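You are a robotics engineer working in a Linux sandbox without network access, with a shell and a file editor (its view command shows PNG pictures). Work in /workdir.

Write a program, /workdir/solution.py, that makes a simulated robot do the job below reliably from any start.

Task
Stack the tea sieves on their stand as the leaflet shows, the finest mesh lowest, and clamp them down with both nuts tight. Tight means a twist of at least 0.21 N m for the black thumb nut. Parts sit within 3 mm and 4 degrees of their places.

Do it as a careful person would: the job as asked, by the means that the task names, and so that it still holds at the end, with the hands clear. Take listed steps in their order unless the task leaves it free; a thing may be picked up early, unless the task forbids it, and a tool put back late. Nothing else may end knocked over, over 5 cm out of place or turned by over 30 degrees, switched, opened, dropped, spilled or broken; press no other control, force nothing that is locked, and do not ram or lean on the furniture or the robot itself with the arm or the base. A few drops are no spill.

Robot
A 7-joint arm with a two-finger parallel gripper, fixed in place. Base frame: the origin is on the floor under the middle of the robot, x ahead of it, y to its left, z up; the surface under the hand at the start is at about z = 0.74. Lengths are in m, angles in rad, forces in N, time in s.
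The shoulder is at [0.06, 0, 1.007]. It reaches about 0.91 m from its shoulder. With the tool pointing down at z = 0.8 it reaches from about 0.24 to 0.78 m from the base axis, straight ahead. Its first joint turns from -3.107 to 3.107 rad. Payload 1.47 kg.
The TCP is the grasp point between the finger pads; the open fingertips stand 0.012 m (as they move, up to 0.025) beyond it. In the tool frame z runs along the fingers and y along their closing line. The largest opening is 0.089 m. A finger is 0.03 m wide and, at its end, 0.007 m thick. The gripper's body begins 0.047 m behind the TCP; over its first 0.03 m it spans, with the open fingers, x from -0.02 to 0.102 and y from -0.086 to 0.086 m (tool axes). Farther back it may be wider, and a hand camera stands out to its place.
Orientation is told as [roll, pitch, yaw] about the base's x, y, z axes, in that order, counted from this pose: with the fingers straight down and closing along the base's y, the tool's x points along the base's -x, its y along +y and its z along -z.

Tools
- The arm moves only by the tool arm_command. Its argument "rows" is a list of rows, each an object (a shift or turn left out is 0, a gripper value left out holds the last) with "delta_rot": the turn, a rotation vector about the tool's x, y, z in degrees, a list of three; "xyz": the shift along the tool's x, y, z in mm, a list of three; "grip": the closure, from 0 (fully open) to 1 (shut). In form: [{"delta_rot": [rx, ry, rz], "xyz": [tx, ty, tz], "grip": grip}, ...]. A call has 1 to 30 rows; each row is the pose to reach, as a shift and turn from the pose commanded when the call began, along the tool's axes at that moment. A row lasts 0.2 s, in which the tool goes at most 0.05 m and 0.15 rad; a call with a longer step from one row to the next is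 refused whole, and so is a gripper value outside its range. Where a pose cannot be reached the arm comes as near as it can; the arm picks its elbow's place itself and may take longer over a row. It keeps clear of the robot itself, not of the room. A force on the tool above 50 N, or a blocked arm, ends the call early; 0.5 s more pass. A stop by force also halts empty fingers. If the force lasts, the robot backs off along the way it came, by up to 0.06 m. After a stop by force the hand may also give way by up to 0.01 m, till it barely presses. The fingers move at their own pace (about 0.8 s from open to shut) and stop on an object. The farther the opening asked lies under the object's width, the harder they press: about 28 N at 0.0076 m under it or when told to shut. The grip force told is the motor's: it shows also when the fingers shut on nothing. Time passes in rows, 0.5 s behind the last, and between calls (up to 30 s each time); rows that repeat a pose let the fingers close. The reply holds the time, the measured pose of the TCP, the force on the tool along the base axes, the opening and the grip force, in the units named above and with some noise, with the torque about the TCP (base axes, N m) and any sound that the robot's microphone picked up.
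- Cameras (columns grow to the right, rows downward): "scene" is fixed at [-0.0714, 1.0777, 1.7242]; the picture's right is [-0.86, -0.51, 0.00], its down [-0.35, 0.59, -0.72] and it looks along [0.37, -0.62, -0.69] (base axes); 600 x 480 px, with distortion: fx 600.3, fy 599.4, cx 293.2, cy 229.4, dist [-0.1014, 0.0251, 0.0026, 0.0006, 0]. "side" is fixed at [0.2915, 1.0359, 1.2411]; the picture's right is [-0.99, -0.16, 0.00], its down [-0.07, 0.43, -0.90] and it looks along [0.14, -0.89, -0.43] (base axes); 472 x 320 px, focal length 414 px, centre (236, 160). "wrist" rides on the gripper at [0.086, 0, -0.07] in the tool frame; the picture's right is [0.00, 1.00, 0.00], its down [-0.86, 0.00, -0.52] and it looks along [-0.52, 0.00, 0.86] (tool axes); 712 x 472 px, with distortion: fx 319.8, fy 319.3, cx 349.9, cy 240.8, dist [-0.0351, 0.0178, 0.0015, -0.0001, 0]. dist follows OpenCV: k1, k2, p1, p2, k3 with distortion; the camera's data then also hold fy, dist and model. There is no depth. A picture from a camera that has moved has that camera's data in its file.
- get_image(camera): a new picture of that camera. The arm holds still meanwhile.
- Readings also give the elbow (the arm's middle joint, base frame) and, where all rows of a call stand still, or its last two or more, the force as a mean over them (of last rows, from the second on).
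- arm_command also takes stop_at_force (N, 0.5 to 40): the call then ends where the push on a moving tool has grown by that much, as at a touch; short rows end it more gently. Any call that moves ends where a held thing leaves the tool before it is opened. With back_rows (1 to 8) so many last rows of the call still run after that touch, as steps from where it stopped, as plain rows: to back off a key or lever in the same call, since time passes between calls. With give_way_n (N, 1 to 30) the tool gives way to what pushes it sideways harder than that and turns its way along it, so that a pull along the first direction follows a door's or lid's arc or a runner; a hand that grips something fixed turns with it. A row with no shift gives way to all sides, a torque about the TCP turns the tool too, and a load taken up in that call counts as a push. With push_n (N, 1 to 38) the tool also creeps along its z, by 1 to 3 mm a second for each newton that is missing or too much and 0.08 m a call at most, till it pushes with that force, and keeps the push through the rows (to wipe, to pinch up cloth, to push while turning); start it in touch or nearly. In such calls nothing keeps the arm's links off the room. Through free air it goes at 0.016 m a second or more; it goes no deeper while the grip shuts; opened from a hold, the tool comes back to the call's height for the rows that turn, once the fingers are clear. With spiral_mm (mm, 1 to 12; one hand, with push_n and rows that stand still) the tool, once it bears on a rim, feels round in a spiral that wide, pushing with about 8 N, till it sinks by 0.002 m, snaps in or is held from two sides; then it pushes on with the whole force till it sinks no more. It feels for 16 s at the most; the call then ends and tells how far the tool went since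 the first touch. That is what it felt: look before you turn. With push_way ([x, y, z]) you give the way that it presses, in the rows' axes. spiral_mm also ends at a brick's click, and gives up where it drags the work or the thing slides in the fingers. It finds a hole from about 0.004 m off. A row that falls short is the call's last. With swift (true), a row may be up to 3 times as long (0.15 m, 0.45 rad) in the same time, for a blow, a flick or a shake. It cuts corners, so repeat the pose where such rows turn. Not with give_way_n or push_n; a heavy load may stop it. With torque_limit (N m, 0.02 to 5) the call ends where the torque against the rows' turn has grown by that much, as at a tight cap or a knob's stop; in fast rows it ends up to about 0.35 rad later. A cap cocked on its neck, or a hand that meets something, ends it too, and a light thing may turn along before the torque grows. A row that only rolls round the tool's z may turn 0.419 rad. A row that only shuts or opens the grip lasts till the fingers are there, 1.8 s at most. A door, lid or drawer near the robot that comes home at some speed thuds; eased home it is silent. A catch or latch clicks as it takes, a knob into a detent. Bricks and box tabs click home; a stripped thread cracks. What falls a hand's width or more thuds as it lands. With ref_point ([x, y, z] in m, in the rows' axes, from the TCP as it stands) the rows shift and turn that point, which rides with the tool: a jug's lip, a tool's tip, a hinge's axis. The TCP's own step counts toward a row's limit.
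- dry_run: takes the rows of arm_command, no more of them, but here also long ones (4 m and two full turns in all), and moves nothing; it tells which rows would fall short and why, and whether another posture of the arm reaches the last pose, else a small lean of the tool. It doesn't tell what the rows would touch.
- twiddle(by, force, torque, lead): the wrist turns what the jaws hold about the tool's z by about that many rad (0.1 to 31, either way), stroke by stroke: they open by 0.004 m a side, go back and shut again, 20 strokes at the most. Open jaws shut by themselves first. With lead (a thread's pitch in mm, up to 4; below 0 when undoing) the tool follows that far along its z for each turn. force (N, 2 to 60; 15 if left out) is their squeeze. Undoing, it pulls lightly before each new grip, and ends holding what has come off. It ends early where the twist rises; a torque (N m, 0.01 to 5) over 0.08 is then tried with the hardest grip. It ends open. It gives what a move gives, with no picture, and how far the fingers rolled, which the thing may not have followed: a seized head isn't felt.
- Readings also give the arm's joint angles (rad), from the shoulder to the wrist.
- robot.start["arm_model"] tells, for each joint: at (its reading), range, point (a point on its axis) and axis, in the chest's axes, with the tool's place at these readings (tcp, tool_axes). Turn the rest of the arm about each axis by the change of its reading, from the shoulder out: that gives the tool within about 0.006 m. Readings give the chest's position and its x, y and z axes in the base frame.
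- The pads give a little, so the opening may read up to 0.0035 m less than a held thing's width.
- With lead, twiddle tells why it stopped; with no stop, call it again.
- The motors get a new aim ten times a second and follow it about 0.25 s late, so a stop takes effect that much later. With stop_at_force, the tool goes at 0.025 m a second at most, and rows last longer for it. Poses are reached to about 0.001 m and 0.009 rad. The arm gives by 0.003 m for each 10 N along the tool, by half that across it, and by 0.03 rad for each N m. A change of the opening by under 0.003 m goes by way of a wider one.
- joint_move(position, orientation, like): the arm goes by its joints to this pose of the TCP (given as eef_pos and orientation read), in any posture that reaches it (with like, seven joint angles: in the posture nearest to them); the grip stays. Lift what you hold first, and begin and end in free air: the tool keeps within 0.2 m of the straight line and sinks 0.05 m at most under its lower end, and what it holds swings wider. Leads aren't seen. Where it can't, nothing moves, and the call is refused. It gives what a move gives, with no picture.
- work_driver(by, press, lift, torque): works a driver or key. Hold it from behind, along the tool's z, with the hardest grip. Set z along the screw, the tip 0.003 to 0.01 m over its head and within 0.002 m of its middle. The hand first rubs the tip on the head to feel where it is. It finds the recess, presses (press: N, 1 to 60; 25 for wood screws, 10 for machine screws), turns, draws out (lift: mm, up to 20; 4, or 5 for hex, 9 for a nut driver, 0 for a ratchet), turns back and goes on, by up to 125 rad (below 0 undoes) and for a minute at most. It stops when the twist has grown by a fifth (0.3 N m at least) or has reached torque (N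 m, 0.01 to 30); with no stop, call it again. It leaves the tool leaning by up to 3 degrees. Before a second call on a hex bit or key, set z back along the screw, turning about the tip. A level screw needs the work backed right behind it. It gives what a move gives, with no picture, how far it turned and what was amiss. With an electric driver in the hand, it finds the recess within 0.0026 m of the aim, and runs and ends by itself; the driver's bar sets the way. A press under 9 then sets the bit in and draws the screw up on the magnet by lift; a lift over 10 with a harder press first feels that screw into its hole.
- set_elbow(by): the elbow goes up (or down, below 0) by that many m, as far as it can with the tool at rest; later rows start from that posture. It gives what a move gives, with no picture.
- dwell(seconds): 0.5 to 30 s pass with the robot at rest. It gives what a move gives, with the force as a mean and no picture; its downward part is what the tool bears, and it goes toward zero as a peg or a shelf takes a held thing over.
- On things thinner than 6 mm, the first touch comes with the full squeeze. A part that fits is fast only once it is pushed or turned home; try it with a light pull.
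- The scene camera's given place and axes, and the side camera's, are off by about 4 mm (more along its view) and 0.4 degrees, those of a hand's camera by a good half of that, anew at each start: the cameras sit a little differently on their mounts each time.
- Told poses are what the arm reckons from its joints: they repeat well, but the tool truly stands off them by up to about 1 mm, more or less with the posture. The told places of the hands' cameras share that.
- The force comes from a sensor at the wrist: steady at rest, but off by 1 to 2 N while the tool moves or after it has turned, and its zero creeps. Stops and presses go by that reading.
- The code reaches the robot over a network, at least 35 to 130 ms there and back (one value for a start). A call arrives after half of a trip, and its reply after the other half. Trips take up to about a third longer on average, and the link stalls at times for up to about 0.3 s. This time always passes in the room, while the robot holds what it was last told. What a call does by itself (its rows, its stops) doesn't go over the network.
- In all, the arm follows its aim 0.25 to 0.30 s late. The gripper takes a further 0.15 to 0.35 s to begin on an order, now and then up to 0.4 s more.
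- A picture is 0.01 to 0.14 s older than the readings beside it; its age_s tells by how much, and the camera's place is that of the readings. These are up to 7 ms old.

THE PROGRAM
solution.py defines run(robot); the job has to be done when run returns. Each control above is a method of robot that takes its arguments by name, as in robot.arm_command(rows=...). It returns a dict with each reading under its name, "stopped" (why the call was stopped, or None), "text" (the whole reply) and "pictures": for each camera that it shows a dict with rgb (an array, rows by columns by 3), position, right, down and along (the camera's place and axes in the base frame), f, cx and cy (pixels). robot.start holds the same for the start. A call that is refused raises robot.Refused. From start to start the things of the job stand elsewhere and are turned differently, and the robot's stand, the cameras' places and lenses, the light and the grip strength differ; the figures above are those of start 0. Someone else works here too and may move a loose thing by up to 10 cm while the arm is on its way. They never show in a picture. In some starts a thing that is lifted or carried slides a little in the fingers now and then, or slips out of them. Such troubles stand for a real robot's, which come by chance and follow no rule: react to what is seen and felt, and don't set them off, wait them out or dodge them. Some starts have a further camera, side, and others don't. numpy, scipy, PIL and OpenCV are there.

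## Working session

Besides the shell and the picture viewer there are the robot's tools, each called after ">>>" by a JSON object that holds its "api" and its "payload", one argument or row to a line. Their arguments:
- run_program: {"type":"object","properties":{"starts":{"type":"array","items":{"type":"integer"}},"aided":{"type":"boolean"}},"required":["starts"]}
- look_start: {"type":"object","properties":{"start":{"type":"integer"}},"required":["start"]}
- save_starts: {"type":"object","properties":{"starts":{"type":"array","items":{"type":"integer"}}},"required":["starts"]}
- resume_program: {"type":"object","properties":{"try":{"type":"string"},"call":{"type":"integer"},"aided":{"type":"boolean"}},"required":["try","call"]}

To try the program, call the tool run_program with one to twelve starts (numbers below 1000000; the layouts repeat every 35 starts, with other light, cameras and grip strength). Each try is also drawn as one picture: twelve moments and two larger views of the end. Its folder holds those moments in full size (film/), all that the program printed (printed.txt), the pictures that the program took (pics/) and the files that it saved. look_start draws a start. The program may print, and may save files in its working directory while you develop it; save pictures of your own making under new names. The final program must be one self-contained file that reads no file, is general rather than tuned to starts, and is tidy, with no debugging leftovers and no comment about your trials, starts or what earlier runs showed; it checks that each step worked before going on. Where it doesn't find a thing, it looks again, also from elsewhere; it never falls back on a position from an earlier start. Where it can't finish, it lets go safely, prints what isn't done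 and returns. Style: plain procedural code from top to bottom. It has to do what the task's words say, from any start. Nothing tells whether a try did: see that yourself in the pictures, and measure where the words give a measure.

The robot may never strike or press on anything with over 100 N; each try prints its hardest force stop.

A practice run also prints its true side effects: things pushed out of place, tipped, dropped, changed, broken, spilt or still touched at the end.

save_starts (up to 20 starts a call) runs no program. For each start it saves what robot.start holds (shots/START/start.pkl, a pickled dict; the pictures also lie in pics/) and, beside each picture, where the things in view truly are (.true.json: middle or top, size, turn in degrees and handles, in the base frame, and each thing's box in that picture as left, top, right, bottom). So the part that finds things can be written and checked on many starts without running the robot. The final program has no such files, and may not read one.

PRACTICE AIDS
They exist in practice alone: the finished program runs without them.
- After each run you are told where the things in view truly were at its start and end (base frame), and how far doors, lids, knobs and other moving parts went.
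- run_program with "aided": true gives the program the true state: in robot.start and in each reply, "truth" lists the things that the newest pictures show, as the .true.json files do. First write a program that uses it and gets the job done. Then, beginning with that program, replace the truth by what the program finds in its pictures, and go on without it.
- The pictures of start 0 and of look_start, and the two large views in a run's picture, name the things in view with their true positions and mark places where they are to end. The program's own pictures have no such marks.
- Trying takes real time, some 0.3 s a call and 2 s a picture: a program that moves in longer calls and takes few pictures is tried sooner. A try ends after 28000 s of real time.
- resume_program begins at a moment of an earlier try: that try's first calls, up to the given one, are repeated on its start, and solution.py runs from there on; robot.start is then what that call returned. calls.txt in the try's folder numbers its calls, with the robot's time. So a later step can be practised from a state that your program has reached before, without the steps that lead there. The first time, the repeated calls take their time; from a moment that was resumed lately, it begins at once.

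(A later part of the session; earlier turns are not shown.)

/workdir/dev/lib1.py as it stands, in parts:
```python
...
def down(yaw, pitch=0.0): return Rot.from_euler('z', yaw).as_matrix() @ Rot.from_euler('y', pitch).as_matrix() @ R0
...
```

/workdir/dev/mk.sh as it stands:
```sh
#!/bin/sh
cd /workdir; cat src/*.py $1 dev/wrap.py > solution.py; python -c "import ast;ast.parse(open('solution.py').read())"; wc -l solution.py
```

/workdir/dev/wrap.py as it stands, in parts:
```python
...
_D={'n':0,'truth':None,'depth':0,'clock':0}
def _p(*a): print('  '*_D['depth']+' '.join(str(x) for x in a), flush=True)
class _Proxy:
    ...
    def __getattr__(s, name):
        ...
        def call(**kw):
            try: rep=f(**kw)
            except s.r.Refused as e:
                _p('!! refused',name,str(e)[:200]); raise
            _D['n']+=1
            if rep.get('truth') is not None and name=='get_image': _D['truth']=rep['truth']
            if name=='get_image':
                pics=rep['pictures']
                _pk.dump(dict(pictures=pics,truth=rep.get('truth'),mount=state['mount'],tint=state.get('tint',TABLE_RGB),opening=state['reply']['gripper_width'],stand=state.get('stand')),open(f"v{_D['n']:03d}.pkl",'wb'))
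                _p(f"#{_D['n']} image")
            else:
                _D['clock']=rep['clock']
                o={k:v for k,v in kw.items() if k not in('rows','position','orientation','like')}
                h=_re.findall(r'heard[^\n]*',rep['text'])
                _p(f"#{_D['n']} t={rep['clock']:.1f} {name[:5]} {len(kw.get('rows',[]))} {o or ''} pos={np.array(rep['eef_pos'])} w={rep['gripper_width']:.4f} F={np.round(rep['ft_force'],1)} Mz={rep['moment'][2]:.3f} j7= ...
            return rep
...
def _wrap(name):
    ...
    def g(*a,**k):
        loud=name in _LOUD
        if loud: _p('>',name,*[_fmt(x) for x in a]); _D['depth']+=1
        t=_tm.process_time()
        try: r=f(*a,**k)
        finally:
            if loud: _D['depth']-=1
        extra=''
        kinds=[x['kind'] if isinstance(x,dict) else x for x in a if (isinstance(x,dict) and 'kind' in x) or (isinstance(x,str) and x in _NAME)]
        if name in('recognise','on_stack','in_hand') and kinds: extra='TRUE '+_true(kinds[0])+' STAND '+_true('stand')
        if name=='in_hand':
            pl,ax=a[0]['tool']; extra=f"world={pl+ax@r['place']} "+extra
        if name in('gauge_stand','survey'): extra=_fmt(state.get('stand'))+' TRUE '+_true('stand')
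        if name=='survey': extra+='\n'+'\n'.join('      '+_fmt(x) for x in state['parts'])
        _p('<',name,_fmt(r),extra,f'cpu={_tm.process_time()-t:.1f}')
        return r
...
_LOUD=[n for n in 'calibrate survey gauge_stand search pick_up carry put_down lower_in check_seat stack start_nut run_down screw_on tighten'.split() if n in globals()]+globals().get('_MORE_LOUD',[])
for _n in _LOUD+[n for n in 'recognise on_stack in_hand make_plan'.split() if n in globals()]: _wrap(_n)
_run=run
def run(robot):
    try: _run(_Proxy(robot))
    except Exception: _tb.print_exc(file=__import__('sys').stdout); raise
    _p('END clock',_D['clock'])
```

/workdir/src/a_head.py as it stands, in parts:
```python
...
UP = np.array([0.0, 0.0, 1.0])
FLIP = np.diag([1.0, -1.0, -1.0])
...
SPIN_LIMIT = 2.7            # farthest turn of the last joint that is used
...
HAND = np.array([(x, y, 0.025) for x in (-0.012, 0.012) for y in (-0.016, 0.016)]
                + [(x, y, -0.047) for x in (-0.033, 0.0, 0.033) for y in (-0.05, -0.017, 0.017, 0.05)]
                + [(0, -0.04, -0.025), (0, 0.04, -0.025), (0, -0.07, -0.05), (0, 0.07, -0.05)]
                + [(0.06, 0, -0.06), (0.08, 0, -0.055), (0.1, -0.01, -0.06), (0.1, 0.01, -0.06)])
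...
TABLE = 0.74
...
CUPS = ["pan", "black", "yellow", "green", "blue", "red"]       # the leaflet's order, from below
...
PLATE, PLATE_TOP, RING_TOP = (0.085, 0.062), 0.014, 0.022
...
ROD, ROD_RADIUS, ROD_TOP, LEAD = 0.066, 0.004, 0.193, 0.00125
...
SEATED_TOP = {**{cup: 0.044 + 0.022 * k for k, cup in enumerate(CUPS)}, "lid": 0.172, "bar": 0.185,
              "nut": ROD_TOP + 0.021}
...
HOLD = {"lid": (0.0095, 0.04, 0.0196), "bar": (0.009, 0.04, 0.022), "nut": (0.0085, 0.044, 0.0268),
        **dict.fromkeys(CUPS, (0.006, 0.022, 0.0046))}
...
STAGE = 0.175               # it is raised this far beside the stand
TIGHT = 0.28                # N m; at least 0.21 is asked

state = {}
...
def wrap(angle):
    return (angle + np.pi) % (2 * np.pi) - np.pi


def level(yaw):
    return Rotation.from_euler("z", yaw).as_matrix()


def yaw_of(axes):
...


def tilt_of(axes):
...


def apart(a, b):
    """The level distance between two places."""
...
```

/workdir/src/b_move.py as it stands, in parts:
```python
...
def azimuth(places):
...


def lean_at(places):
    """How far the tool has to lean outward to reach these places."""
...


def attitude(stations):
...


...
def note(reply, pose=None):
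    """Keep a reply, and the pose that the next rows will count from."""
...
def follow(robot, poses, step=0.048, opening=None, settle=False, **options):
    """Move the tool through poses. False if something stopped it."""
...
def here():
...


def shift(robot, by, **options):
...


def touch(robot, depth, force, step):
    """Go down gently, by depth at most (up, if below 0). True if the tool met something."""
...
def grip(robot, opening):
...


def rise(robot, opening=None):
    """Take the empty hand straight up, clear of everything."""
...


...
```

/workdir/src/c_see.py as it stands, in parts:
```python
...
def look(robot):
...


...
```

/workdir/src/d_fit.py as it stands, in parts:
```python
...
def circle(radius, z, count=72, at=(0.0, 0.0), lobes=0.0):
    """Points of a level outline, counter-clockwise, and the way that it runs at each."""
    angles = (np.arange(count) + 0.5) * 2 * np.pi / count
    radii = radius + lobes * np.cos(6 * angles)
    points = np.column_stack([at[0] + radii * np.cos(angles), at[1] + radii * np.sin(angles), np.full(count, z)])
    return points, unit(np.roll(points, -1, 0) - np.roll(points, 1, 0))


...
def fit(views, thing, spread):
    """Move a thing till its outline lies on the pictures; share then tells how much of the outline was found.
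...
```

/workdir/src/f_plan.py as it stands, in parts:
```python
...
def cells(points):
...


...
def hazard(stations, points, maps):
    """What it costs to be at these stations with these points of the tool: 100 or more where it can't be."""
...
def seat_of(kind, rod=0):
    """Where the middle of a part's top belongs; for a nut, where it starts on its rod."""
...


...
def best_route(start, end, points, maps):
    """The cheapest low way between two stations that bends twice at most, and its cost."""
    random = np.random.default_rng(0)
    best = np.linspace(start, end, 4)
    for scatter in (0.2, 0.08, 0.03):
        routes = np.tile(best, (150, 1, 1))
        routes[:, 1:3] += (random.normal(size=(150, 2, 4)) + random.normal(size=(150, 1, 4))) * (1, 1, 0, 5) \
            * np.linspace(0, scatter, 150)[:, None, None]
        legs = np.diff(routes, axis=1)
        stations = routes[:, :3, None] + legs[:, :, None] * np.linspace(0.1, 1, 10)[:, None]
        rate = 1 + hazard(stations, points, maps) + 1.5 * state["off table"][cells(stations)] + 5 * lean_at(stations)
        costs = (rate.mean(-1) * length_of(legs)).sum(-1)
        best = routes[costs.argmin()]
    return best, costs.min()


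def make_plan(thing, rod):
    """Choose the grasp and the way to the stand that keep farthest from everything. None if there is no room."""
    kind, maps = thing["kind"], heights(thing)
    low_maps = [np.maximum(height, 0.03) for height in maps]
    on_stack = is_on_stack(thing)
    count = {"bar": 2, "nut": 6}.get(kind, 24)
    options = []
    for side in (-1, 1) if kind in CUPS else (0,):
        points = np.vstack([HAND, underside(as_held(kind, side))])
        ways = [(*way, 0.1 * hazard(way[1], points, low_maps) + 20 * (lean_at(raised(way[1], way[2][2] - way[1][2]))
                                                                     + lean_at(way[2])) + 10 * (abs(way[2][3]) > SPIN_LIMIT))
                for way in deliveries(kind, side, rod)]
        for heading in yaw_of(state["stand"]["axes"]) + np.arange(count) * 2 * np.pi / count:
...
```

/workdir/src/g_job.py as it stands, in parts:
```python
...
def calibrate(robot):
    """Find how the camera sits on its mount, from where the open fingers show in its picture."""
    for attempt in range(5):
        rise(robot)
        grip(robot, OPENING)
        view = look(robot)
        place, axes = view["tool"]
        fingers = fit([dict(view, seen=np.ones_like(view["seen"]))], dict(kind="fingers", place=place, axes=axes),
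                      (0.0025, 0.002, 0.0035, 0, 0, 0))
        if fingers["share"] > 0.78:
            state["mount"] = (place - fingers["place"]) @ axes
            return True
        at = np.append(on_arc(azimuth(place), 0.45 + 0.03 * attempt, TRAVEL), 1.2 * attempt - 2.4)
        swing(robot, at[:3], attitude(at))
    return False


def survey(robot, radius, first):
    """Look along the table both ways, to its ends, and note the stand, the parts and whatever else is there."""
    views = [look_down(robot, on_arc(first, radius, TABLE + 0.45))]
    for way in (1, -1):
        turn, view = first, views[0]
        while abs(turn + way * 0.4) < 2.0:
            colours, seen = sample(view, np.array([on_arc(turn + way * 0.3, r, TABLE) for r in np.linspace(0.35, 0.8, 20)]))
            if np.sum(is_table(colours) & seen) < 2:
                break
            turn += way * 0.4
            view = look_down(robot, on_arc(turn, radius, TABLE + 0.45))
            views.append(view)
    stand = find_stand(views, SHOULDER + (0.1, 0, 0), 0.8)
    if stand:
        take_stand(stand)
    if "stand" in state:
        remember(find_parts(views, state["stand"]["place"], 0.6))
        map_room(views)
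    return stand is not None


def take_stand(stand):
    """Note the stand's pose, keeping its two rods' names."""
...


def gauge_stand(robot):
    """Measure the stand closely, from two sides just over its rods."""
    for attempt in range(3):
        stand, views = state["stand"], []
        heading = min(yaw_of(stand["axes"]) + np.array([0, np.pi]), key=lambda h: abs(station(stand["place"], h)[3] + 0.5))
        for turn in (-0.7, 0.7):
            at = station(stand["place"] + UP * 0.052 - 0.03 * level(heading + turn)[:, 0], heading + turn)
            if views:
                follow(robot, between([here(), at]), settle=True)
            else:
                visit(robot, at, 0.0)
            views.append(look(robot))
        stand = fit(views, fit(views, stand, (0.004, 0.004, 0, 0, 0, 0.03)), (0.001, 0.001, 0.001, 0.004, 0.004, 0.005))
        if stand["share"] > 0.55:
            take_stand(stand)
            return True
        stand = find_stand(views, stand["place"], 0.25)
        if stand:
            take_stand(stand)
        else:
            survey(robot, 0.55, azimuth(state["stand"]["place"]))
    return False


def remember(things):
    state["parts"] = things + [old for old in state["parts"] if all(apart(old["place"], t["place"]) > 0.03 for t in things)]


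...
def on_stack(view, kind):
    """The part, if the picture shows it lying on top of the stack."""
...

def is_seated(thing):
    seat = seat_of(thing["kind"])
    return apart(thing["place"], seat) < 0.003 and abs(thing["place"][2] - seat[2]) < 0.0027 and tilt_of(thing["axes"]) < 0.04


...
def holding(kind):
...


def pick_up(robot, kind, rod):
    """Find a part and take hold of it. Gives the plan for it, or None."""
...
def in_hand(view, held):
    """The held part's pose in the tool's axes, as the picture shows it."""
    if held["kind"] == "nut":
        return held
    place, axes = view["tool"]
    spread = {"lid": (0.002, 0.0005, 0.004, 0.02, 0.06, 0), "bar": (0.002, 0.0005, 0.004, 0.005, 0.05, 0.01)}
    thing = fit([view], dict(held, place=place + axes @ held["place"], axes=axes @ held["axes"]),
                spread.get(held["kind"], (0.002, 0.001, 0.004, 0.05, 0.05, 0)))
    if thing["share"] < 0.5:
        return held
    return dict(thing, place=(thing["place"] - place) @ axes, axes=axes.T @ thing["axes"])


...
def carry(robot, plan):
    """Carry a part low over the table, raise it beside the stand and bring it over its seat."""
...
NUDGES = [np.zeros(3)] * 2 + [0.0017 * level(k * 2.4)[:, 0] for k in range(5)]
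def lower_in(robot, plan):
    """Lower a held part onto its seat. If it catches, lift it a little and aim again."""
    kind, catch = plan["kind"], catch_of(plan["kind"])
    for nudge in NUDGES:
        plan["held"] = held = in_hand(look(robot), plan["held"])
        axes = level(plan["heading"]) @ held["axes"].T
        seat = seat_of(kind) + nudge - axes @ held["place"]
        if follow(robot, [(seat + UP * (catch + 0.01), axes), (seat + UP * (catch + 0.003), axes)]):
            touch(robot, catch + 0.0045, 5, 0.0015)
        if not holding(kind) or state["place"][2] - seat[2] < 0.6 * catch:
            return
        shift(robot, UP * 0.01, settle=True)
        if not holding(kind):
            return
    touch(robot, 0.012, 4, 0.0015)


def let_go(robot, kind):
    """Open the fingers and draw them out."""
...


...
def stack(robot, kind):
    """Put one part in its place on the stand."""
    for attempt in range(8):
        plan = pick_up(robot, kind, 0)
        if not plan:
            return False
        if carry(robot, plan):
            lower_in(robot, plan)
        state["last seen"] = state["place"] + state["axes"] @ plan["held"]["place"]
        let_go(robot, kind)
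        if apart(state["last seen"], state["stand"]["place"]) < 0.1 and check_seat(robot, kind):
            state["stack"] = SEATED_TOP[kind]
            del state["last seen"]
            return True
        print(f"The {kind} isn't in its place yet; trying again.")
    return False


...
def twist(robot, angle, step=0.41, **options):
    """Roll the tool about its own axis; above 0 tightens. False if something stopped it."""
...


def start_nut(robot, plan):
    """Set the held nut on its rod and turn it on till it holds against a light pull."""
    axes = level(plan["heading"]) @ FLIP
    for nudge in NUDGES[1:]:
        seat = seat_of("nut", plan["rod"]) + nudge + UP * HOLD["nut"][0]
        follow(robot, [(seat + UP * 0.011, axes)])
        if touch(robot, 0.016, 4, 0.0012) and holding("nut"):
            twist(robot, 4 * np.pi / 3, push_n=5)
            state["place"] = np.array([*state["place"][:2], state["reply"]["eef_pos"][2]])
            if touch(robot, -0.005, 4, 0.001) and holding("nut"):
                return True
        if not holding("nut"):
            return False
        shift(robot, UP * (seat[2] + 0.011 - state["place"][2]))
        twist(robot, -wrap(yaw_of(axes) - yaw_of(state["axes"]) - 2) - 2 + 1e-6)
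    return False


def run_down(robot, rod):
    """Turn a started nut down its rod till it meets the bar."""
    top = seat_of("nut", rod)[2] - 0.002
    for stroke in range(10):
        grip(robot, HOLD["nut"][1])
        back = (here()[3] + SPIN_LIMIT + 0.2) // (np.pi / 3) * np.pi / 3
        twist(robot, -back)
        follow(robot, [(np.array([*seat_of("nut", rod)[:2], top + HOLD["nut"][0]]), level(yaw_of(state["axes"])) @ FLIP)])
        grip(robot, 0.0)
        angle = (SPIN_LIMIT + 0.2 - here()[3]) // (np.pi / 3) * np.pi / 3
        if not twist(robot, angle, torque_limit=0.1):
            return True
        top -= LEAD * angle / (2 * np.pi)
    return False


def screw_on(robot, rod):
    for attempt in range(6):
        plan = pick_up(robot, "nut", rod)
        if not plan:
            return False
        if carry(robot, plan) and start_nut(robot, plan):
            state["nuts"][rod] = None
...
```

View /workdir/view/a.png

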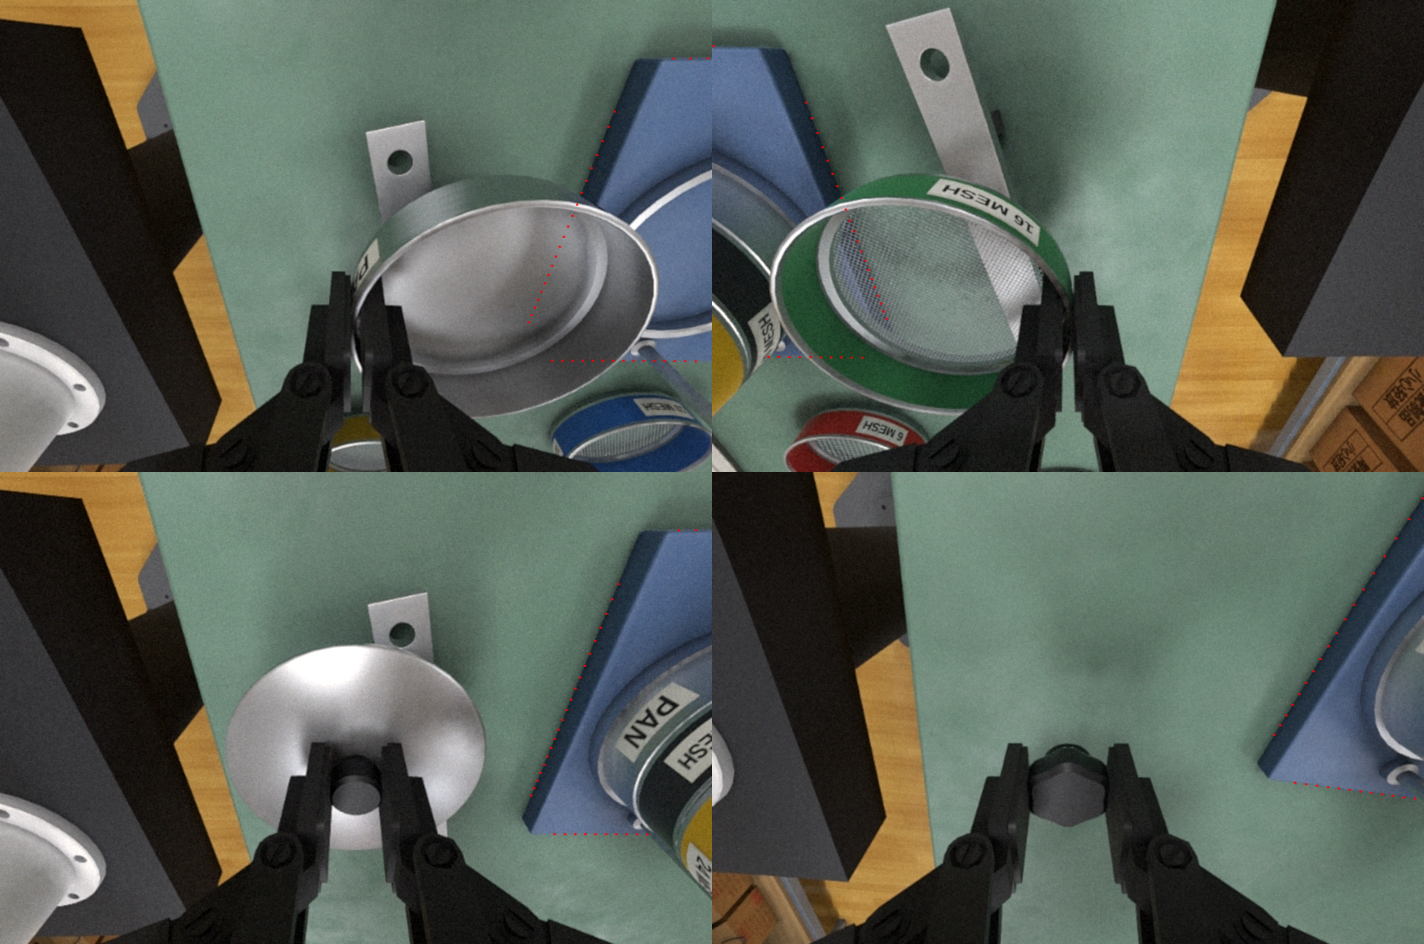

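```bash
cd /workdir; python - <<'E'
def sub(f,a,b,n=1):
    s=open(f).read(); assert s.count(a)>=1,(f,a); open(f,'w').write(s.replace(a,b))
sub('src/d_fit.py','radii = radius + lobes * np.cos(6 * angles)','radii = radius - lobes * np.cos(6 * angles)')
sub('src/a_head.py','TIGHT = 0.28                # N m; at least 0.21 is asked','FREE_RUN = 30.0             # a nut turns this far, in rad, and is still just clear of the bar\nTWISTS = (0.25, 0.5, 0.55)  # N m; the wrist\'s reading peaks well over the twist that the nut keeps')
sub('src/f_plan.py','''        rate = 1 + hazard(stations, points, maps) + 1.5 * state["off table"][cells(stations)] + 5 * lean_at(stations)
''','''        below = stations[..., None, :3] + points[len(HAND):] @ np.swapaxes(attitude(stations), -1, -2)
        rate = 1 + hazard(stations, points, maps) + 5 * lean_at(stations)
        rate += (3 * (maps[0][cells(below)] > 0) + 2 * state["off table"][cells(below)]).mean(-1)
''')
sub('src/f_plan.py','''    low_maps = [np.maximum(height, 0.03) for height in maps]
''','')
sub('src/f_plan.py','low_maps','maps')
g='src/g_job.py'
sub(g,'''    if stand:
        take_stand(stand)
    if "stand" in state:''','''    if stand and ("stand" not in state or apart(stand["place"], state["stand"]["place"]) > 0.004):
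        take_stand(stand)
    if "stand" in state:''')
sub(g,'''        if stand["share"] > 0.55:
            take_stand(stand)
            return True''','''        if stand["share"] > (0.4 if "bar" in state["done"] else 0.55):
            take_stand(stand)
            return True''')
sub(g,'''def remember(things):''','''def track_stand(view):
    """Follow small shifts of the stand in a picture from over the stack."""
    stand = fit([view], state["stand"], (0.002, 0.002, 0, 0, 0, 0.015))
    if stand["share"] > 0.65:
        take_stand(stand)


def remember(things):''')
sub(g,'''def is_seated(thing):
    seat = seat_of(thing["kind"])
    return apart(thing["place"], seat) < 0.003 and abs(thing["place"][2] - seat[2]) < 0.0027 and tilt_of(thing["axes"]) < 0.04
''','''def is_seated(view, thing):
    """True if a part on the stack lies level, at its height and in the middle."""
    seat = seat_of(thing["kind"])
    flat = fit([view], dict(thing, axes=level(yaw_of(thing["axes"]))), (0.001, 0.001, 0.002, 0, 0, 0))
    return apart(flat["place"], seat) < 0.0023 and abs(flat["place"][2] - seat[2]) < 0.002 and flat["share"] > 0.5
''')
sub(g,'''    spread = {"lid": (0.002, 0.0005, 0.004, 0.02, 0.06, 0), "bar": (0.002, 0.0005, 0.004, 0.005, 0.05, 0.01)}
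    thing = fit([view], dict(held, place=place + axes @ held["place"], axes=axes @ held["axes"]),
                spread.get(held["kind"], (0.002, 0.001, 0.004, 0.05, 0.05, 0)))
''','''    spread = (0.002, 0.0005, 0.004, 0.005, 0.05, 0.01) if held["kind"] == "bar" else (0.002, 0.0005, 0.004, 0.03, 0.06, 0)
    thing = fit([view], dict(held, place=place + axes @ held["place"], axes=axes @ held["axes"]), spread)
''')
sub(g,'''        plan["held"] = held = in_hand(look(robot), plan["held"])
''','''        view = look(robot)
        track_stand(view)
        plan["held"] = held = in_hand(view, plan["held"])
''')
sub(g,'''    view = look(robot)
    thing = on_stack(view, kind)
    if thing and not is_seated(thing):
        remember([thing])
    return thing is not None and is_seated(thing)
''','''    view = look(robot)
    track_stand(view)
    thing = on_stack(view, kind)
    if thing and is_seated(view, thing):
        return True
    if thing:
        remember([thing])
    return False
''')
sub(g,'''            state["stack"] = SEATED_TOP[kind]
''','''            state["stack"] = min(SEATED_TOP[kind], SEATED_TOP["lid"])
''')
s=open(g).read()
s=s[:s.index('def start_nut')]+'''def start_nut(robot, plan):
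    """Set the held nut on its rod and turn it on till it holds against a light pull. Gives the rod's place, or None."""
    axes = level(plan["heading"]) @ FLIP
    for nudge in NUDGES[1:5]:
        seat = seat_of("nut", plan["rod"]) + nudge + UP * HOLD["nut"][0]
        follow(robot, [(seat + UP * 0.011, axes)])
        if not touch(robot, 0.016, 4, 0.0012) or not holding("nut"):
            break
        first = np.array(state["reply"]["eef_pos"])
        twist(robot, FIRST_TURN, push_n=5)
        last = np.array(state["reply"]["eef_pos"])
        state["place"] = np.array([*state["place"][:2], last[2]])
        touch(robot, -0.006, 5, 0.001)
        if not holding("nut"):
            break
        if state["reply"]["eef_pos"][2] < last[2] + 0.0013:
            return (first + last) / 2
        shift(robot, UP * 0.006)
        twist(robot, -FIRST_TURN)
    return None


def over_nut(rod, turned):
    """Where the TCP belongs to hold a nut that has been turned this far."""
    return np.array([*state["nuts"][rod][:2], TABLE + SEATED_TOP["nut"] + HOLD["nut"][0] - 0.001 - LEAD * turned / (2 * np.pi)])


def run_down(robot, rod):
    """Turn a started nut down its rod, in long strokes, till it is just clear of the bar."""
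    turned, flat = FIRST_TURN, np.pi / 3
    for stroke in range(10):
        grip(robot, HOLD["nut"][1])
        twist(robot, -flat * ((here()[3] + SPIN_LIMIT + 0.1) // flat))
        follow(robot, [(over_nut(rod, turned), level(yaw_of(state["axes"])) @ FLIP)])
        grip(robot, 0.0)
        if not holding("nut"):
            return False
        spin = here()[3]
        twist(robot, min(SPIN_LIMIT - spin, FREE_RUN + 0.2 - turned), torque_limit=0.2)
        turned += here()[3] - spin
        if turned > FREE_RUN - 1:
            return True
    return False


def screw_on(robot, rod):
    """Put a nut on a rod and run it down."""
    for attempt in range(6):
        if not gauge_stand(robot):
            return False
        plan = pick_up(robot, "nut", rod)
        if not plan:
            return False
        place = start_nut(robot, plan) if carry(robot, plan) else None
        if place is not None:
            state["nuts"][rod] = place
            done = run_down(robot, rod)
            let_go(robot, "nut")
            return done
        state["last seen"] = state["place"]
        let_go(robot, "nut")
        print("The nut isn't on its rod yet; trying again.")
    return False


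def tighten(robot, rod, torque):
    """Turn a nut on till the wrist feels this twist."""
    at = np.append(over_nut(rod, FREE_RUN + 4), -0.8)
    axes = level(azimuth(at) - at[3]) @ FLIP
    follow(robot, [(np.array([*state["place"][:2], at[2] + 0.045]), state["axes"]), (at[:3] + UP * 0.045, axes),
                   (at[:3] + UP * 0.018, axes)], opening=HOLD["nut"][1])
    if touch(robot, 0.018, 6, 0.004):
        return False
    for attempt in range(2):
        reply = robot.twiddle(by=2 * np.pi, torque=torque, lead=LEAD * 1000)
        note(reply)
        if "torque" in (reply["stopped"] or ""):
            return True
    return False


def run(robot):
    state.clear()
    state.update(mount=np.zeros(3), parts=[], done=[], nuts={}, stack=RING_TOP)
    note(robot.start)
    if not calibrate(robot) or not survey(robot, 0.55, azimuth(state["place"])):
        return
    for kind in CUPS + ["lid", "bar"]:
        if kind in ("pan", "bar"):
            gauge_stand(robot)
        if not stack(robot, kind):
            print("Not done:", kind)
            return
        state["done"].append(kind)
    for rod in (-1, 1):
        if not screw_on(robot, rod):
            print("Not done: nut")
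            return
    for torque in TWISTS:
        for rod in (1, -1):
            if not tighten(robot, rod, torque):
                print("Not done: tight")
    rise(robot)
'''
open(g,'w').write(s)
sub('src/a_head.py','FREE_RUN =','FIRST_TURN = 4 * np.pi / 3  # a nut is started with this turn\nFREE_RUN =')
sub('dev/wrap.py',"if name in('recognise','on_stack','in_hand') and kinds","if name in('recognise','on_stack','in_hand','search','is_seated') and kinds")
sub('dev/wrap.py',"'recognise on_stack in_hand make_plan'","'recognise on_stack in_hand make_plan is_seated'")
sub('dev/wrap.py',"if name in('gauge_stand','survey')","if name in('gauge_stand','survey','check_seat')")
sub('dev/wrap.py',"""            else:
                _D['clock']""","""            else:
                if name=='twiddle': _p('ROLLED',rep.get('fingers rolled'),rep.get('strokes'))
                _D['clock']""")
sub('dev/wrap.py',"""    _p('END clock',_D['clock'])""","""    _p('END clock',_D['clock'])
    print('.\\n'*1500,end='')""")
E
sed -i "s/print('.\\\\n'\*1500,end='')/print(' '*4200)/" dev/wrap.py; tail -5 dev/wrap.py; dev/mk.sh
```

```text
def run(robot):
    try: _run(_Proxy(robot))
    except Exception: _tb.print_exc(file=__import__('sys').stdout); raise
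    _p('END clock',_D['clock'])
    print(' '*4200)
1197 solution.py
```

>>> {"api": "run_program", "payload": {
  "starts": [2,3,4,5,6,8,9,10,11,13,14,15],
  "aided": true
}}

```text
start 2: the program ran to its end; ended at 451 s after 278 calls; force stops 0; side effects: none; picture: runs/018_start2/film.png
truly, at the start (base frame, m): sieve stand middle [0.527, 0.343, 0.836], turned -45.0 degrees; sieve pan middle [0.78, 0.13, 0.754], turned -25.0 degrees; black test sieve middle [0.293, 0.357, 0.754], turned -134.0 degrees; yellow test sieve middle [0.582, 0.169, 0.754], turned 43.0 degrees; green test sieve middle [0.307, 0.628, 0.754], turned -151.0 degrees; blue test sieve middle [0.712, 0.307, 0.754], turned 129.0 degrees; red test sieve middle [0.421, 0.515, 0.754], turned 125.0 degrees; sieve lid middle [0.16, 0.534, 0.752], turned 2.0 degrees; clamp bar middle [0.407, 0.265, 0.754], turned 174.0 degrees; black thumb nut middle [0.67, 0.061, 0.75], turned -49.0 degrees; black thumb nut middle [0.622, 0.014, 0.75], turned 43.0 degrees
truly, at the end (base frame, m): sieve stand middle [0.527, 0.343, 0.836], turned -45.0 degrees; sieve pan middle [0.526, 0.343, 0.77], turned 5.0 degrees; black test sieve middle [0.527, 0.343, 0.792], turned -165.0 degrees; yellow test sieve middle [0.527, 0.343, 0.814], turned 73.0 degrees; green test sieve middle [0.527, 0.343, 0.836], turned 164.0 degrees; blue test sieve middle [0.526, 0.343, 0.858], turned 113.0 degrees; red test sieve middle [0.525, 0.343, 0.88], turned 110.0 degrees; sieve lid middle [0.524, 0.343, 0.9], turned -44.0 degrees; clamp bar middle [0.527, 0.343, 0.911], turned 135.0 degrees; black thumb nut middle [0.573, 0.297, 0.936], turned 11.0 degrees; black thumb nut middle [0.48, 0.39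, 0.936], turned 145.0 degrees; sieve leaflet middle [0.58, 0.715, 0.873], turned -47.0 degrees

start 3: the program ran to its end; ended at 232 s after 155 calls; force stops 0; side effects: none; picture: runs/018_start3/film.png
truly, at the start (base frame, m): sieve stand middle [0.321, 0.431, 0.836], turned -45.0 degrees; sieve pan middle [0.673, 0.279, 0.754], turned 151.0 degrees; black test sieve middle [0.087, 0.46, 0.754], turned 34.0 degrees; yellow test sieve middle [0.354, 0.191, 0.754], turned 29.0 degrees; green test sieve middle [0.053, 0.759, 0.754], turned 150.0 degrees; blue test sieve middle [0.49, 0.303, 0.754], turned 119.0 degrees; red test sieve middle [0.189, 0.561, 0.754], turned 153.0 degrees; sieve lid middle [-0.043, 0.585, 0.752], turned -124.0 degrees; clamp bar middle [0.237, 0.355, 0.754], turned -39.0 degrees; black thumb nut middle [0.467, 0.125, 0.75], turned 4.0 degrees; black thumb nut middle [0.419, 0.032, 0.75], turned -32.0 degrees
truly, at the end (base frame, m): sieve stand middle [0.321, 0.431, 0.836], turned -46.0 degrees; sieve pan middle [0.32, 0.431, 0.77], turned 121.0 degrees; black test sieve middle [0.32, 0.431, 0.792], turned 5.0 degrees; yellow test sieve middle [0.321, 0.431, 0.814], turned 73.0 degrees; green test sieve middle [0.322, 0.431, 0.836], turned 106.0 degrees; blue test sieve middle [0.322, 0.431, 0.858], turned 149.0 degrees; red test sieve middle [0.322, 0.431, 0.88], turned 4.0 degrees; sieve lid middle [0.322, 0.432, 0.9], turned -154.0 degrees; clamp bar middle [0.237, 0.355, 0.754], turned -39.0 degrees; black thumb nut middle [0.467, 0.125, 0.75], turned 4.0 degrees; black thumb nut middle [0.419, 0.032, 0.75], turned -32.0 degrees; sieve leaflet middle [0.337, 0.797, 0.873], turned -31.0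 degrees; travel set leaflet middle [0.74, 0.521, 0.873], turned 135.0 degrees

start 4: the program ran to its end; ended at 481 s after 305 calls; force stops 0; side effects: none; picture: runs/018_start4/film.png
truly, at the start (base frame, m): sieve stand middle [0.38, 0.351, 0.836], turned -40.0 degrees; sieve pan middle [0.597, 0.109, 0.754], turned 141.0 degrees; black test sieve middle [0.185, 0.29, 0.754], turned 168.0 degrees; yellow test sieve middle [0.436, 0.147, 0.754], turned 135.0 degrees; green test sieve middle [0.192, 0.619, 0.754], turned 107.0 degrees; blue test sieve middle [0.582, 0.308, 0.754], turned 114.0 degrees; red test sieve middle [0.271, 0.495, 0.754], turned -133.0 degrees; sieve lid middle [0.075, 0.513, 0.752], turned 116.0 degrees; clamp bar middle [0.303, 0.195, 0.754], turned 85.0 degrees; black thumb nut middle [0.56, -0.049, 0.75], turned -163.0 degrees; black thumb nut middle [0.731, 0.149, 0.75], turned -1.0 degrees
truly, at the end (base frame, m): sieve stand middle [0.38, 0.352, 0.836], turned -40.0 degrees; sieve pan middle [0.379, 0.352, 0.77], turned -175.0 degrees; black test sieve middle [0.38, 0.352, 0.792], turned 136.0 degrees; yellow test sieve middle [0.381, 0.352, 0.814], turned -179.0 degrees; green test sieve middle [0.382, 0.352, 0.836], turned 64.0 degrees; blue test sieve middle [0.383, 0.351, 0.858], turned 130.0 degrees; red test sieve middle [0.383, 0.351, 0.88], turned 92.0 degrees; sieve lid middle [0.383, 0.351, 0.9], turned 71.0 degrees; clamp bar middle [0.379, 0.352, 0.911], turned 139.0 degrees; black thumb nut middle [0.329, 0.395, 0.936], turned -23.0 degrees; black thumb nut middle [0.43, 0.309, 0.936], turned 81.0 degrees; sieve leaflet middle [0.4, 0.719, 0.873], turned -55.0 degrees

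start 5: the program ran to its end; ended at 222 s after 155 calls; force stops 0; side effects: none; picture: runs/018_start5/film.png
truly, at the start (base frame, m): sieve stand middle [0.429, 0.392, 0.836], turned -48.0 degrees; sieve pan middle [0.757, 0.177, 0.754], turned 98.0 degrees; black test sieve middle [0.228, 0.442, 0.754], turned -74.0 degrees; yellow test sieve middle [0.488, 0.183, 0.754], turned 56.0 degrees; green test sieve middle [0.226, 0.676, 0.754], turned -59.0 degrees; blue test sieve middle [0.583, 0.289, 0.754], turned -33.0 degrees; red test sieve middle [0.344, 0.561, 0.754], turned 120.0 degrees; sieve lid middle [0.083, 0.591, 0.752], turned -78.0 degrees; clamp bar middle [0.311, 0.297, 0.754], turned -93.0 degrees; black thumb nut middle [0.58, 0.044, 0.75], turned -96.0 degrees; black thumb nut middle [0.696, 0.019, 0.75], turned -147.0 degrees
truly, at the end (base frame, m): sieve stand middle [0.429, 0.392, 0.836], turned -48.0 degrees; sieve pan middle [0.429, 0.393, 0.77], turned 144.0 degrees; black test sieve middle [0.43, 0.392, 0.792], turned -105.0 degrees; yellow test sieve middle [0.43, 0.392, 0.814], turned 87.0 degrees; green test sieve middle [0.43, 0.392, 0.836], turned -104.0 degrees; blue test sieve middle [0.429, 0.393, 0.858], turned -20.0 degrees; red test sieve middle [0.428, 0.393, 0.88], turned 122.0 degrees; sieve lid middle [0.428, 0.393, 0.9], turned -107.0 degrees; clamp bar middle [0.43, 0.393, 0.911], turned -49.0 degrees; black thumb nut middle [0.58, 0.044, 0.75], turned -96.0 degrees; black thumb nut middle [0.696, 0.019, 0.75], turned -147.0 degrees; sieve leaflet middle [0.429, 0.76, 0.873], turned -50.0 degrees

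start 6: the program ran to its end; ended at 277 s after 190 calls; force stops 0; side effects: none; picture: runs/018_start6/film.png
truly, at the start (base frame, m): sieve stand middle [0.32, 0.487, 0.836], turned -45.0 degrees; sieve pan middle [0.45, 0.359, 0.754], turned -47.0 degrees; black test sieve middle [0.083, 0.542, 0.754], turned -75.0 degrees; yellow test sieve middle [0.384, 0.15, 0.754], turned 175.0 degrees; green test sieve middle [0.125, 0.776, 0.754], turned -98.0 degrees; blue test sieve middle [0.523, 0.516, 0.754], turned -101.0 degrees; red test sieve middle [0.23, 0.679, 0.754], turned 131.0 degrees; sieve lid middle [-0.031, 0.659, 0.752], turned -72.0 degrees; clamp bar middle [0.26, 0.289, 0.754], turned -78.0 degrees; black thumb nut middle [0.581, 0.282, 0.75], turned 17.0 degrees; black thumb nut middle [0.519, 0.266, 0.75], turned 30.0 degrees
truly, at the end (base frame, m): sieve stand middle [0.32, 0.487, 0.836], turned -45.0 degrees; sieve pan middle [0.32, 0.487, 0.77], turned -18.0 degrees; black test sieve middle [0.32, 0.486, 0.792], turned -120.0 degrees; yellow test sieve middle [0.321, 0.486, 0.814], turned -126.0 degrees; green test sieve middle [0.321, 0.486, 0.836], turned -143.0 degrees; blue test sieve middle [0.32, 0.487, 0.858], turned -102.0 degrees; red test sieve middle [0.32, 0.488, 0.88], turned 116.0 degrees; sieve lid middle [0.32, 0.489, 0.9], turned -102.0 degrees; clamp bar middle [0.263, 0.344, 0.751], turned -67.0 degrees; black thumb nut middle [0.581, 0.282, 0.75], turned 17.0 degrees; black thumb nut middle [0.519, 0.266, 0.75], turned 30.0 degrees

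start 8: the program ran to its end; ended at 517 s after 328 calls; force stops 0; side effects: none; picture: runs/018_start8/film.png
truly, at the start (base frame, m): sieve stand middle [0.451, 0.376, 0.836], turned -34.0 degrees; sieve pan middle [0.763, 0.236, 0.754], turned 12.0 degrees; black test sieve middle [0.325, 0.235, 0.754], turned 133.0 degrees; yellow test sieve middle [0.609, 0.084, 0.754], turned 139.0 degrees; green test sieve middle [0.183, 0.662, 0.754], turned -18.0 degrees; blue test sieve middle [0.629, 0.307, 0.754], turned 142.0 degrees; red test sieve middle [0.317, 0.533, 0.754], turned 152.0 degrees; sieve lid middle [0.114, 0.535, 0.752], turned -134.0 degrees; clamp bar middle [0.435, 0.241, 0.754], turned 135.0 degrees; black thumb nut middle [0.425, 0.108, 0.75], turned 107.0 degrees; black thumb nut middle [0.401, 0.164, 0.75], turned -114.0 degrees
truly, at the end (base frame, m): sieve stand middle [0.451, 0.376, 0.836], turned -34.0 degrees; sieve pan middle [0.451, 0.375, 0.77], turned 58.0 degrees; black test sieve middle [0.452, 0.375, 0.792], turned 131.0 degrees; yellow test sieve middle [0.451, 0.375, 0.814], turned -160.0 degrees; green test sieve middle [0.452, 0.374, 0.836], turned -64.0 degrees; blue test sieve middle [0.451, 0.374, 0.858], turned 155.0 degrees; red test sieve middle [0.45, 0.374, 0.88], turned 138.0 degrees; sieve lid middle [0.45, 0.374, 0.9], turned -179.0 degrees; clamp bar middle [0.451, 0.375, 0.911], turned 146.0 degrees; black thumb nut middle [0.397, 0.413, 0.936], turned -148.0 degrees; black thumb nut middle [0.506, 0.338, 0.936], turned -41.0 degrees; sieve leaflet middle [0.463, 0.755, 0.873], turned -48.0 degrees

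start 9: the program ran to its end; ended at 480 s after 294 calls; force stops 0; side effects: none; picture: runs/018_start9/film.png
truly, at the start (base frame, m): sieve stand middle [0.527, 0.414, 0.836], turned -45.0 degrees; sieve pan middle [0.854, 0.219, 0.754], turned 94.0 degrees; black test sieve middle [0.265, 0.455, 0.754], turned -100.0 degrees; yellow test sieve middle [0.554, 0.201, 0.754], turned -19.0 degrees; green test sieve middle [0.249, 0.683, 0.754], turned -132.0 degrees; blue test sieve middle [0.707, 0.276, 0.754], turned -132.0 degrees; red test sieve middle [0.397, 0.558, 0.754], turned 150.0 degrees; sieve lid middle [0.158, 0.557, 0.752], turned 43.0 degrees; clamp bar middle [0.435, 0.318, 0.754], turned -29.0 degrees; black thumb nut middle [0.673, 0.139, 0.75], turned 139.0 degrees; black thumb nut middle [0.767, 0.106, 0.75], turned -60.0 degrees
truly, at the end (base frame, m): sieve stand middle [0.526, 0.414, 0.836], turned -45.0 degrees; sieve pan middle [0.526, 0.414, 0.77], turned 124.0 degrees; black test sieve middle [0.526, 0.414, 0.792], turned -144.0 degrees; yellow test sieve middle [0.526, 0.414, 0.814], turned 12.0 degrees; green test sieve middle [0.527, 0.414, 0.836], turned -176.0 degrees; blue test sieve middle [0.526, 0.414, 0.858], turned -103.0 degrees; red test sieve middle [0.526, 0.414, 0.88], turned 135.0 degrees; sieve lid middle [0.525, 0.415, 0.9], turned -3.0 degrees; clamp bar middle [0.527, 0.413, 0.911], turned -44.0 degrees; black thumb nut middle [0.48, 0.461, 0.936], turned -91.0 degrees; black thumb nut middle [0.573, 0.367, 0.936], turned 17.0 degrees; sieve leaflet middle [0.522, 0.778, 0.873], turned -36.0 degrees

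start 10: the program ran to its end; ended at 483 s after 274 calls; force stops 0; side effects: none; picture: runs/018_start10/film.png
truly, at the start (base frame, m): sieve stand middle [0.456, 0.414, 0.836], turned -45.0 degrees; sieve pan middle [0.787, 0.303, 0.754], turned -38.0 degrees; black test sieve middle [0.268, 0.482, 0.754], turned -26.0 degrees; yellow test sieve middle [0.566, 0.188, 0.754], turned 108.0 degrees; green test sieve middle [0.249, 0.691, 0.754], turned 140.0 degrees; blue test sieve middle [0.64, 0.45, 0.754], turned -164.0 degrees; red test sieve middle [0.381, 0.573, 0.754], turned 133.0 degrees; sieve lid middle [0.129, 0.573, 0.752], turned -109.0 degrees; clamp bar middle [0.36, 0.303, 0.754], turned -46.0 degrees; black thumb nut middle [0.434, 0.163, 0.75], turned -37.0 degrees; black thumb nut middle [0.697, 0.244, 0.75], turned 134.0 degrees
truly, at the end (base frame, m): sieve stand middle [0.456, 0.414, 0.836], turned -45.0 degrees; sieve pan middle [0.455, 0.413, 0.77], turned -9.0 degrees; black test sieve middle [0.456, 0.414, 0.792], turned -102.0 degrees; yellow test sieve middle [0.456, 0.413, 0.814], turned 138.0 degrees; green test sieve middle [0.456, 0.413, 0.836], turned 109.0 degrees; blue test sieve middle [0.456, 0.413, 0.858], turned -180.0 degrees; red test sieve middle [0.455, 0.413, 0.88], turned 133.0 degrees; sieve lid middle [0.454, 0.413, 0.9], turned -137.0 degrees; clamp bar middle [0.457, 0.413, 0.911], turned -45.0 degrees; black thumb nut middle [0.503, 0.367, 0.936], turned 21.0 degrees; black thumb nut middle [0.409, 0.46, 0.936], turned -145.0 degrees; sieve leaflet middle [0.464, 0.753, 0.873], turned -50.0 degrees

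start 11: the program ran to its end; ended at 475 s after 286 calls; force stops 0; side effects: none; picture: runs/018_start11/film.png
truly, at the start (base frame, m): sieve stand middle [0.292, 0.472, 0.836], turned -45.0 degrees; sieve pan middle [0.624, 0.3, 0.754], turned 159.0 degrees; black test sieve middle [0.068, 0.497, 0.754], turned -141.0 degrees; yellow test sieve middle [0.324, 0.232, 0.754], turned 32.0 degrees; green test sieve middle [0.071, 0.721, 0.754], turned -37.0 degrees; blue test sieve middle [0.464, 0.367, 0.754], turned 117.0 degrees; red test sieve middle [0.178, 0.614, 0.754], turned 105.0 degrees; sieve lid middle [-0.06, 0.586, 0.752], turned -26.0 degrees; clamp bar middle [0.186, 0.396, 0.754], turned -72.0 degrees; black thumb nut middle [0.41, 0.082, 0.75], turned -58.0 degrees; black thumb nut middle [0.634, 0.128, 0.75], turned -29.0 degrees
truly, at the end (base frame, m): sieve stand middle [0.292, 0.472, 0.836], turned -45.0 degrees; sieve pan middle [0.292, 0.472, 0.77], turned -157.0 degrees; black test sieve middle [0.293, 0.472, 0.792], turned 174.0 degrees; yellow test sieve middle [0.293, 0.472, 0.814], turned 76.0 degrees; green test sieve middle [0.293, 0.472, 0.836], turned -72.0 degrees; blue test sieve middle [0.293, 0.473, 0.858], turned -63.0 degrees; red test sieve middle [0.292, 0.472, 0.88], turned 98.0 degrees; sieve lid middle [0.291, 0.471, 0.9], turned -57.0 degrees; clamp bar middle [0.292, 0.471, 0.911], turned -45.0 degrees; black thumb nut middle [0.339, 0.425, 0.936], turned 38.0 degrees; black thumb nut middle [0.246, 0.518, 0.936], turned 112.0 degrees; sieve leaflet middle [0.275, 0.8, 0.873], turned -48.0 degrees

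start 13: the program ran to its end; ended at 467 s after 288 calls; force stops 0; side effects: none; picture: runs/018_start13/film.png
truly, at the start (base frame, m): sieve stand middle [0.463, 0.424, 0.836], turned -43.0 degrees; sieve pan middle [0.837, 0.245, 0.754], turned -2.0 degrees; black test sieve middle [0.277, 0.395, 0.754], turned -152.0 degrees; yellow test sieve middle [0.517, 0.234, 0.754], turned 44.0 degrees; green test sieve middle [0.201, 0.681, 0.754], turned -23.0 degrees; blue test sieve middle [0.698, 0.339, 0.754], turned 53.0 degrees; red test sieve middle [0.347, 0.56, 0.754], turned 49.0 degrees; sieve lid middle [0.128, 0.525, 0.752], turned -55.0 degrees; clamp bar middle [0.439, 0.17, 0.754], turned 124.0 degrees; black thumb nut middle [0.693, 0.202, 0.75], turned -42.0 degrees; black thumb nut middle [0.608, 0.145, 0.75], turned 179.0 degrees
truly, at the end (base frame, m): sieve stand middle [0.463, 0.424, 0.836], turned -43.0 degrees; sieve pan middle [0.463, 0.423, 0.77], turned 22.0 degrees; black test sieve middle [0.464, 0.424, 0.792], turned 173.0 degrees; yellow test sieve middle [0.463, 0.424, 0.814], turned 114.0 degrees; green test sieve middle [0.463, 0.425, 0.836], turned -73.0 degrees; blue test sieve middle [0.462, 0.426, 0.858], turned 76.0 degrees; red test sieve middle [0.462, 0.426, 0.88], turned 30.0 degrees; sieve lid middle [0.463, 0.426, 0.9], turned -87.0 degrees; clamp bar middle [0.464, 0.423, 0.911], turned 137.0 degrees; black thumb nut middle [0.415, 0.469, 0.936], turned 34.0 degrees; black thumb nut middle [0.511, 0.378, 0.936], turned -99.0 degrees; sieve leaflet middle [0.494, 0.776, 0.873], turned -47.0 degrees

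start 14: the program ran to its end; ended at 251 s after 188 calls; force stops 0; side effects: none; picture: runs/018_start14/film.png
truly, at the start (base frame, m): sieve stand middle [0.595, -0.016, 0.836], turned 179.0 degrees; sieve pan middle [0.722, -0.411, 0.754], turned 14.0 degrees; black test sieve middle [0.406, 0.186, 0.754], turned 38.0 degrees; yellow test sieve middle [0.462, -0.224, 0.754], turned -9.0 degrees; green test sieve middle [0.646, 0.318, 0.754], turned -9.0 degrees; blue test sieve middle [0.676, -0.206, 0.754], turned 43.0 degrees; red test sieve middle [0.591, 0.146, 0.754], turned 149.0 degrees; sieve lid middle [0.481, 0.393, 0.752], turned 30.0 degrees; clamp bar middle [0.431, -0.024, 0.754], turned -50.0 degrees; black thumb nut middle [0.566, -0.283, 0.75], turned 63.0 degrees; black thumb nut middle [0.56, -0.195, 0.75], turned -43.0 degrees
truly, at the end (base frame, m): sieve stand middle [0.595, -0.016, 0.836], turned 179.0 degrees; sieve pan middle [0.596, -0.016, 0.77], turned 80.0 degrees; black test sieve middle [0.597, -0.015, 0.792], turned 98.0 degrees; yellow test sieve middle [0.597, -0.016, 0.814], turned -10.0 degrees; green test sieve middle [0.597, -0.015, 0.836], turned -52.0 degrees; blue test sieve middle [0.597, -0.015, 0.858], turned 57.0 degrees; red test sieve middle [0.597, -0.015, 0.88], turned 151.0 degrees; sieve lid middle [0.597, -0.014, 0.9], turned 2.0 degrees; clamp bar middle [0.412, -0.087, 0.754], turned -34.0 degrees; black thumb nut middle [0.566, -0.283, 0.75], turned 63.0 degrees; black thumb nut middle [0.56, -0.195, 0.75], turned -43.0 degrees

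start 15: the program ran to its end; ended at 216 s after 154 calls; force stops 0; side effects: none; picture: runs/018_start15/film.png
truly, at the start (base frame, m): sieve stand middle [0.491, 0.378, 0.836], turned -45.0 degrees; sieve pan middle [0.803, 0.234, 0.754], turned 90.0 degrees; black test sieve middle [0.265, 0.443, 0.754], turned 17.0 degrees; yellow test sieve middle [0.554, 0.196, 0.754], turned -130.0 degrees; green test sieve middle [0.236, 0.701, 0.754], turned -21.0 degrees; blue test sieve middle [0.678, 0.463, 0.754], turned 52.0 degrees; red test sieve middle [0.383, 0.56, 0.754], turned 160.0 degrees; sieve lid middle [0.129, 0.566, 0.752], turned 30.0 degrees; clamp bar middle [0.353, 0.312, 0.754], turned -177.0 degrees; black thumb nut middle [0.625, 0.132, 0.75], turned -171.0 degrees; black thumb nut middle [0.754, 0.07, 0.75], turned 146.0 degrees
truly, at the end (base frame, m): sieve stand middle [0.491, 0.378, 0.836], turned -45.0 degrees; sieve pan middle [0.491, 0.378, 0.77], turned 118.0 degrees; black test sieve middle [0.492, 0.377, 0.792], turned -28.0 degrees; yellow test sieve middle [0.492, 0.378, 0.814], turned -101.0 degrees; green test sieve middle [0.492, 0.377, 0.836], turned -82.0 degrees; blue test sieve middle [0.491, 0.378, 0.858], turned 50.0 degrees; red test sieve middle [0.491, 0.378, 0.88], turned 129.0 degrees; sieve lid middle [0.492, 0.38, 0.9], turned -16.0 degrees; clamp bar middle [0.492, 0.378, 0.911], turned 135.0 degrees; black thumb nut middle [0.625, 0.132, 0.75], turned -171.0 degrees; black thumb nut middle [0.754, 0.07, 0.75], turned 146.0 degrees; sieve leaflet middle [0.523, 0.752, 0.873], turned -38.0 degrees
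```

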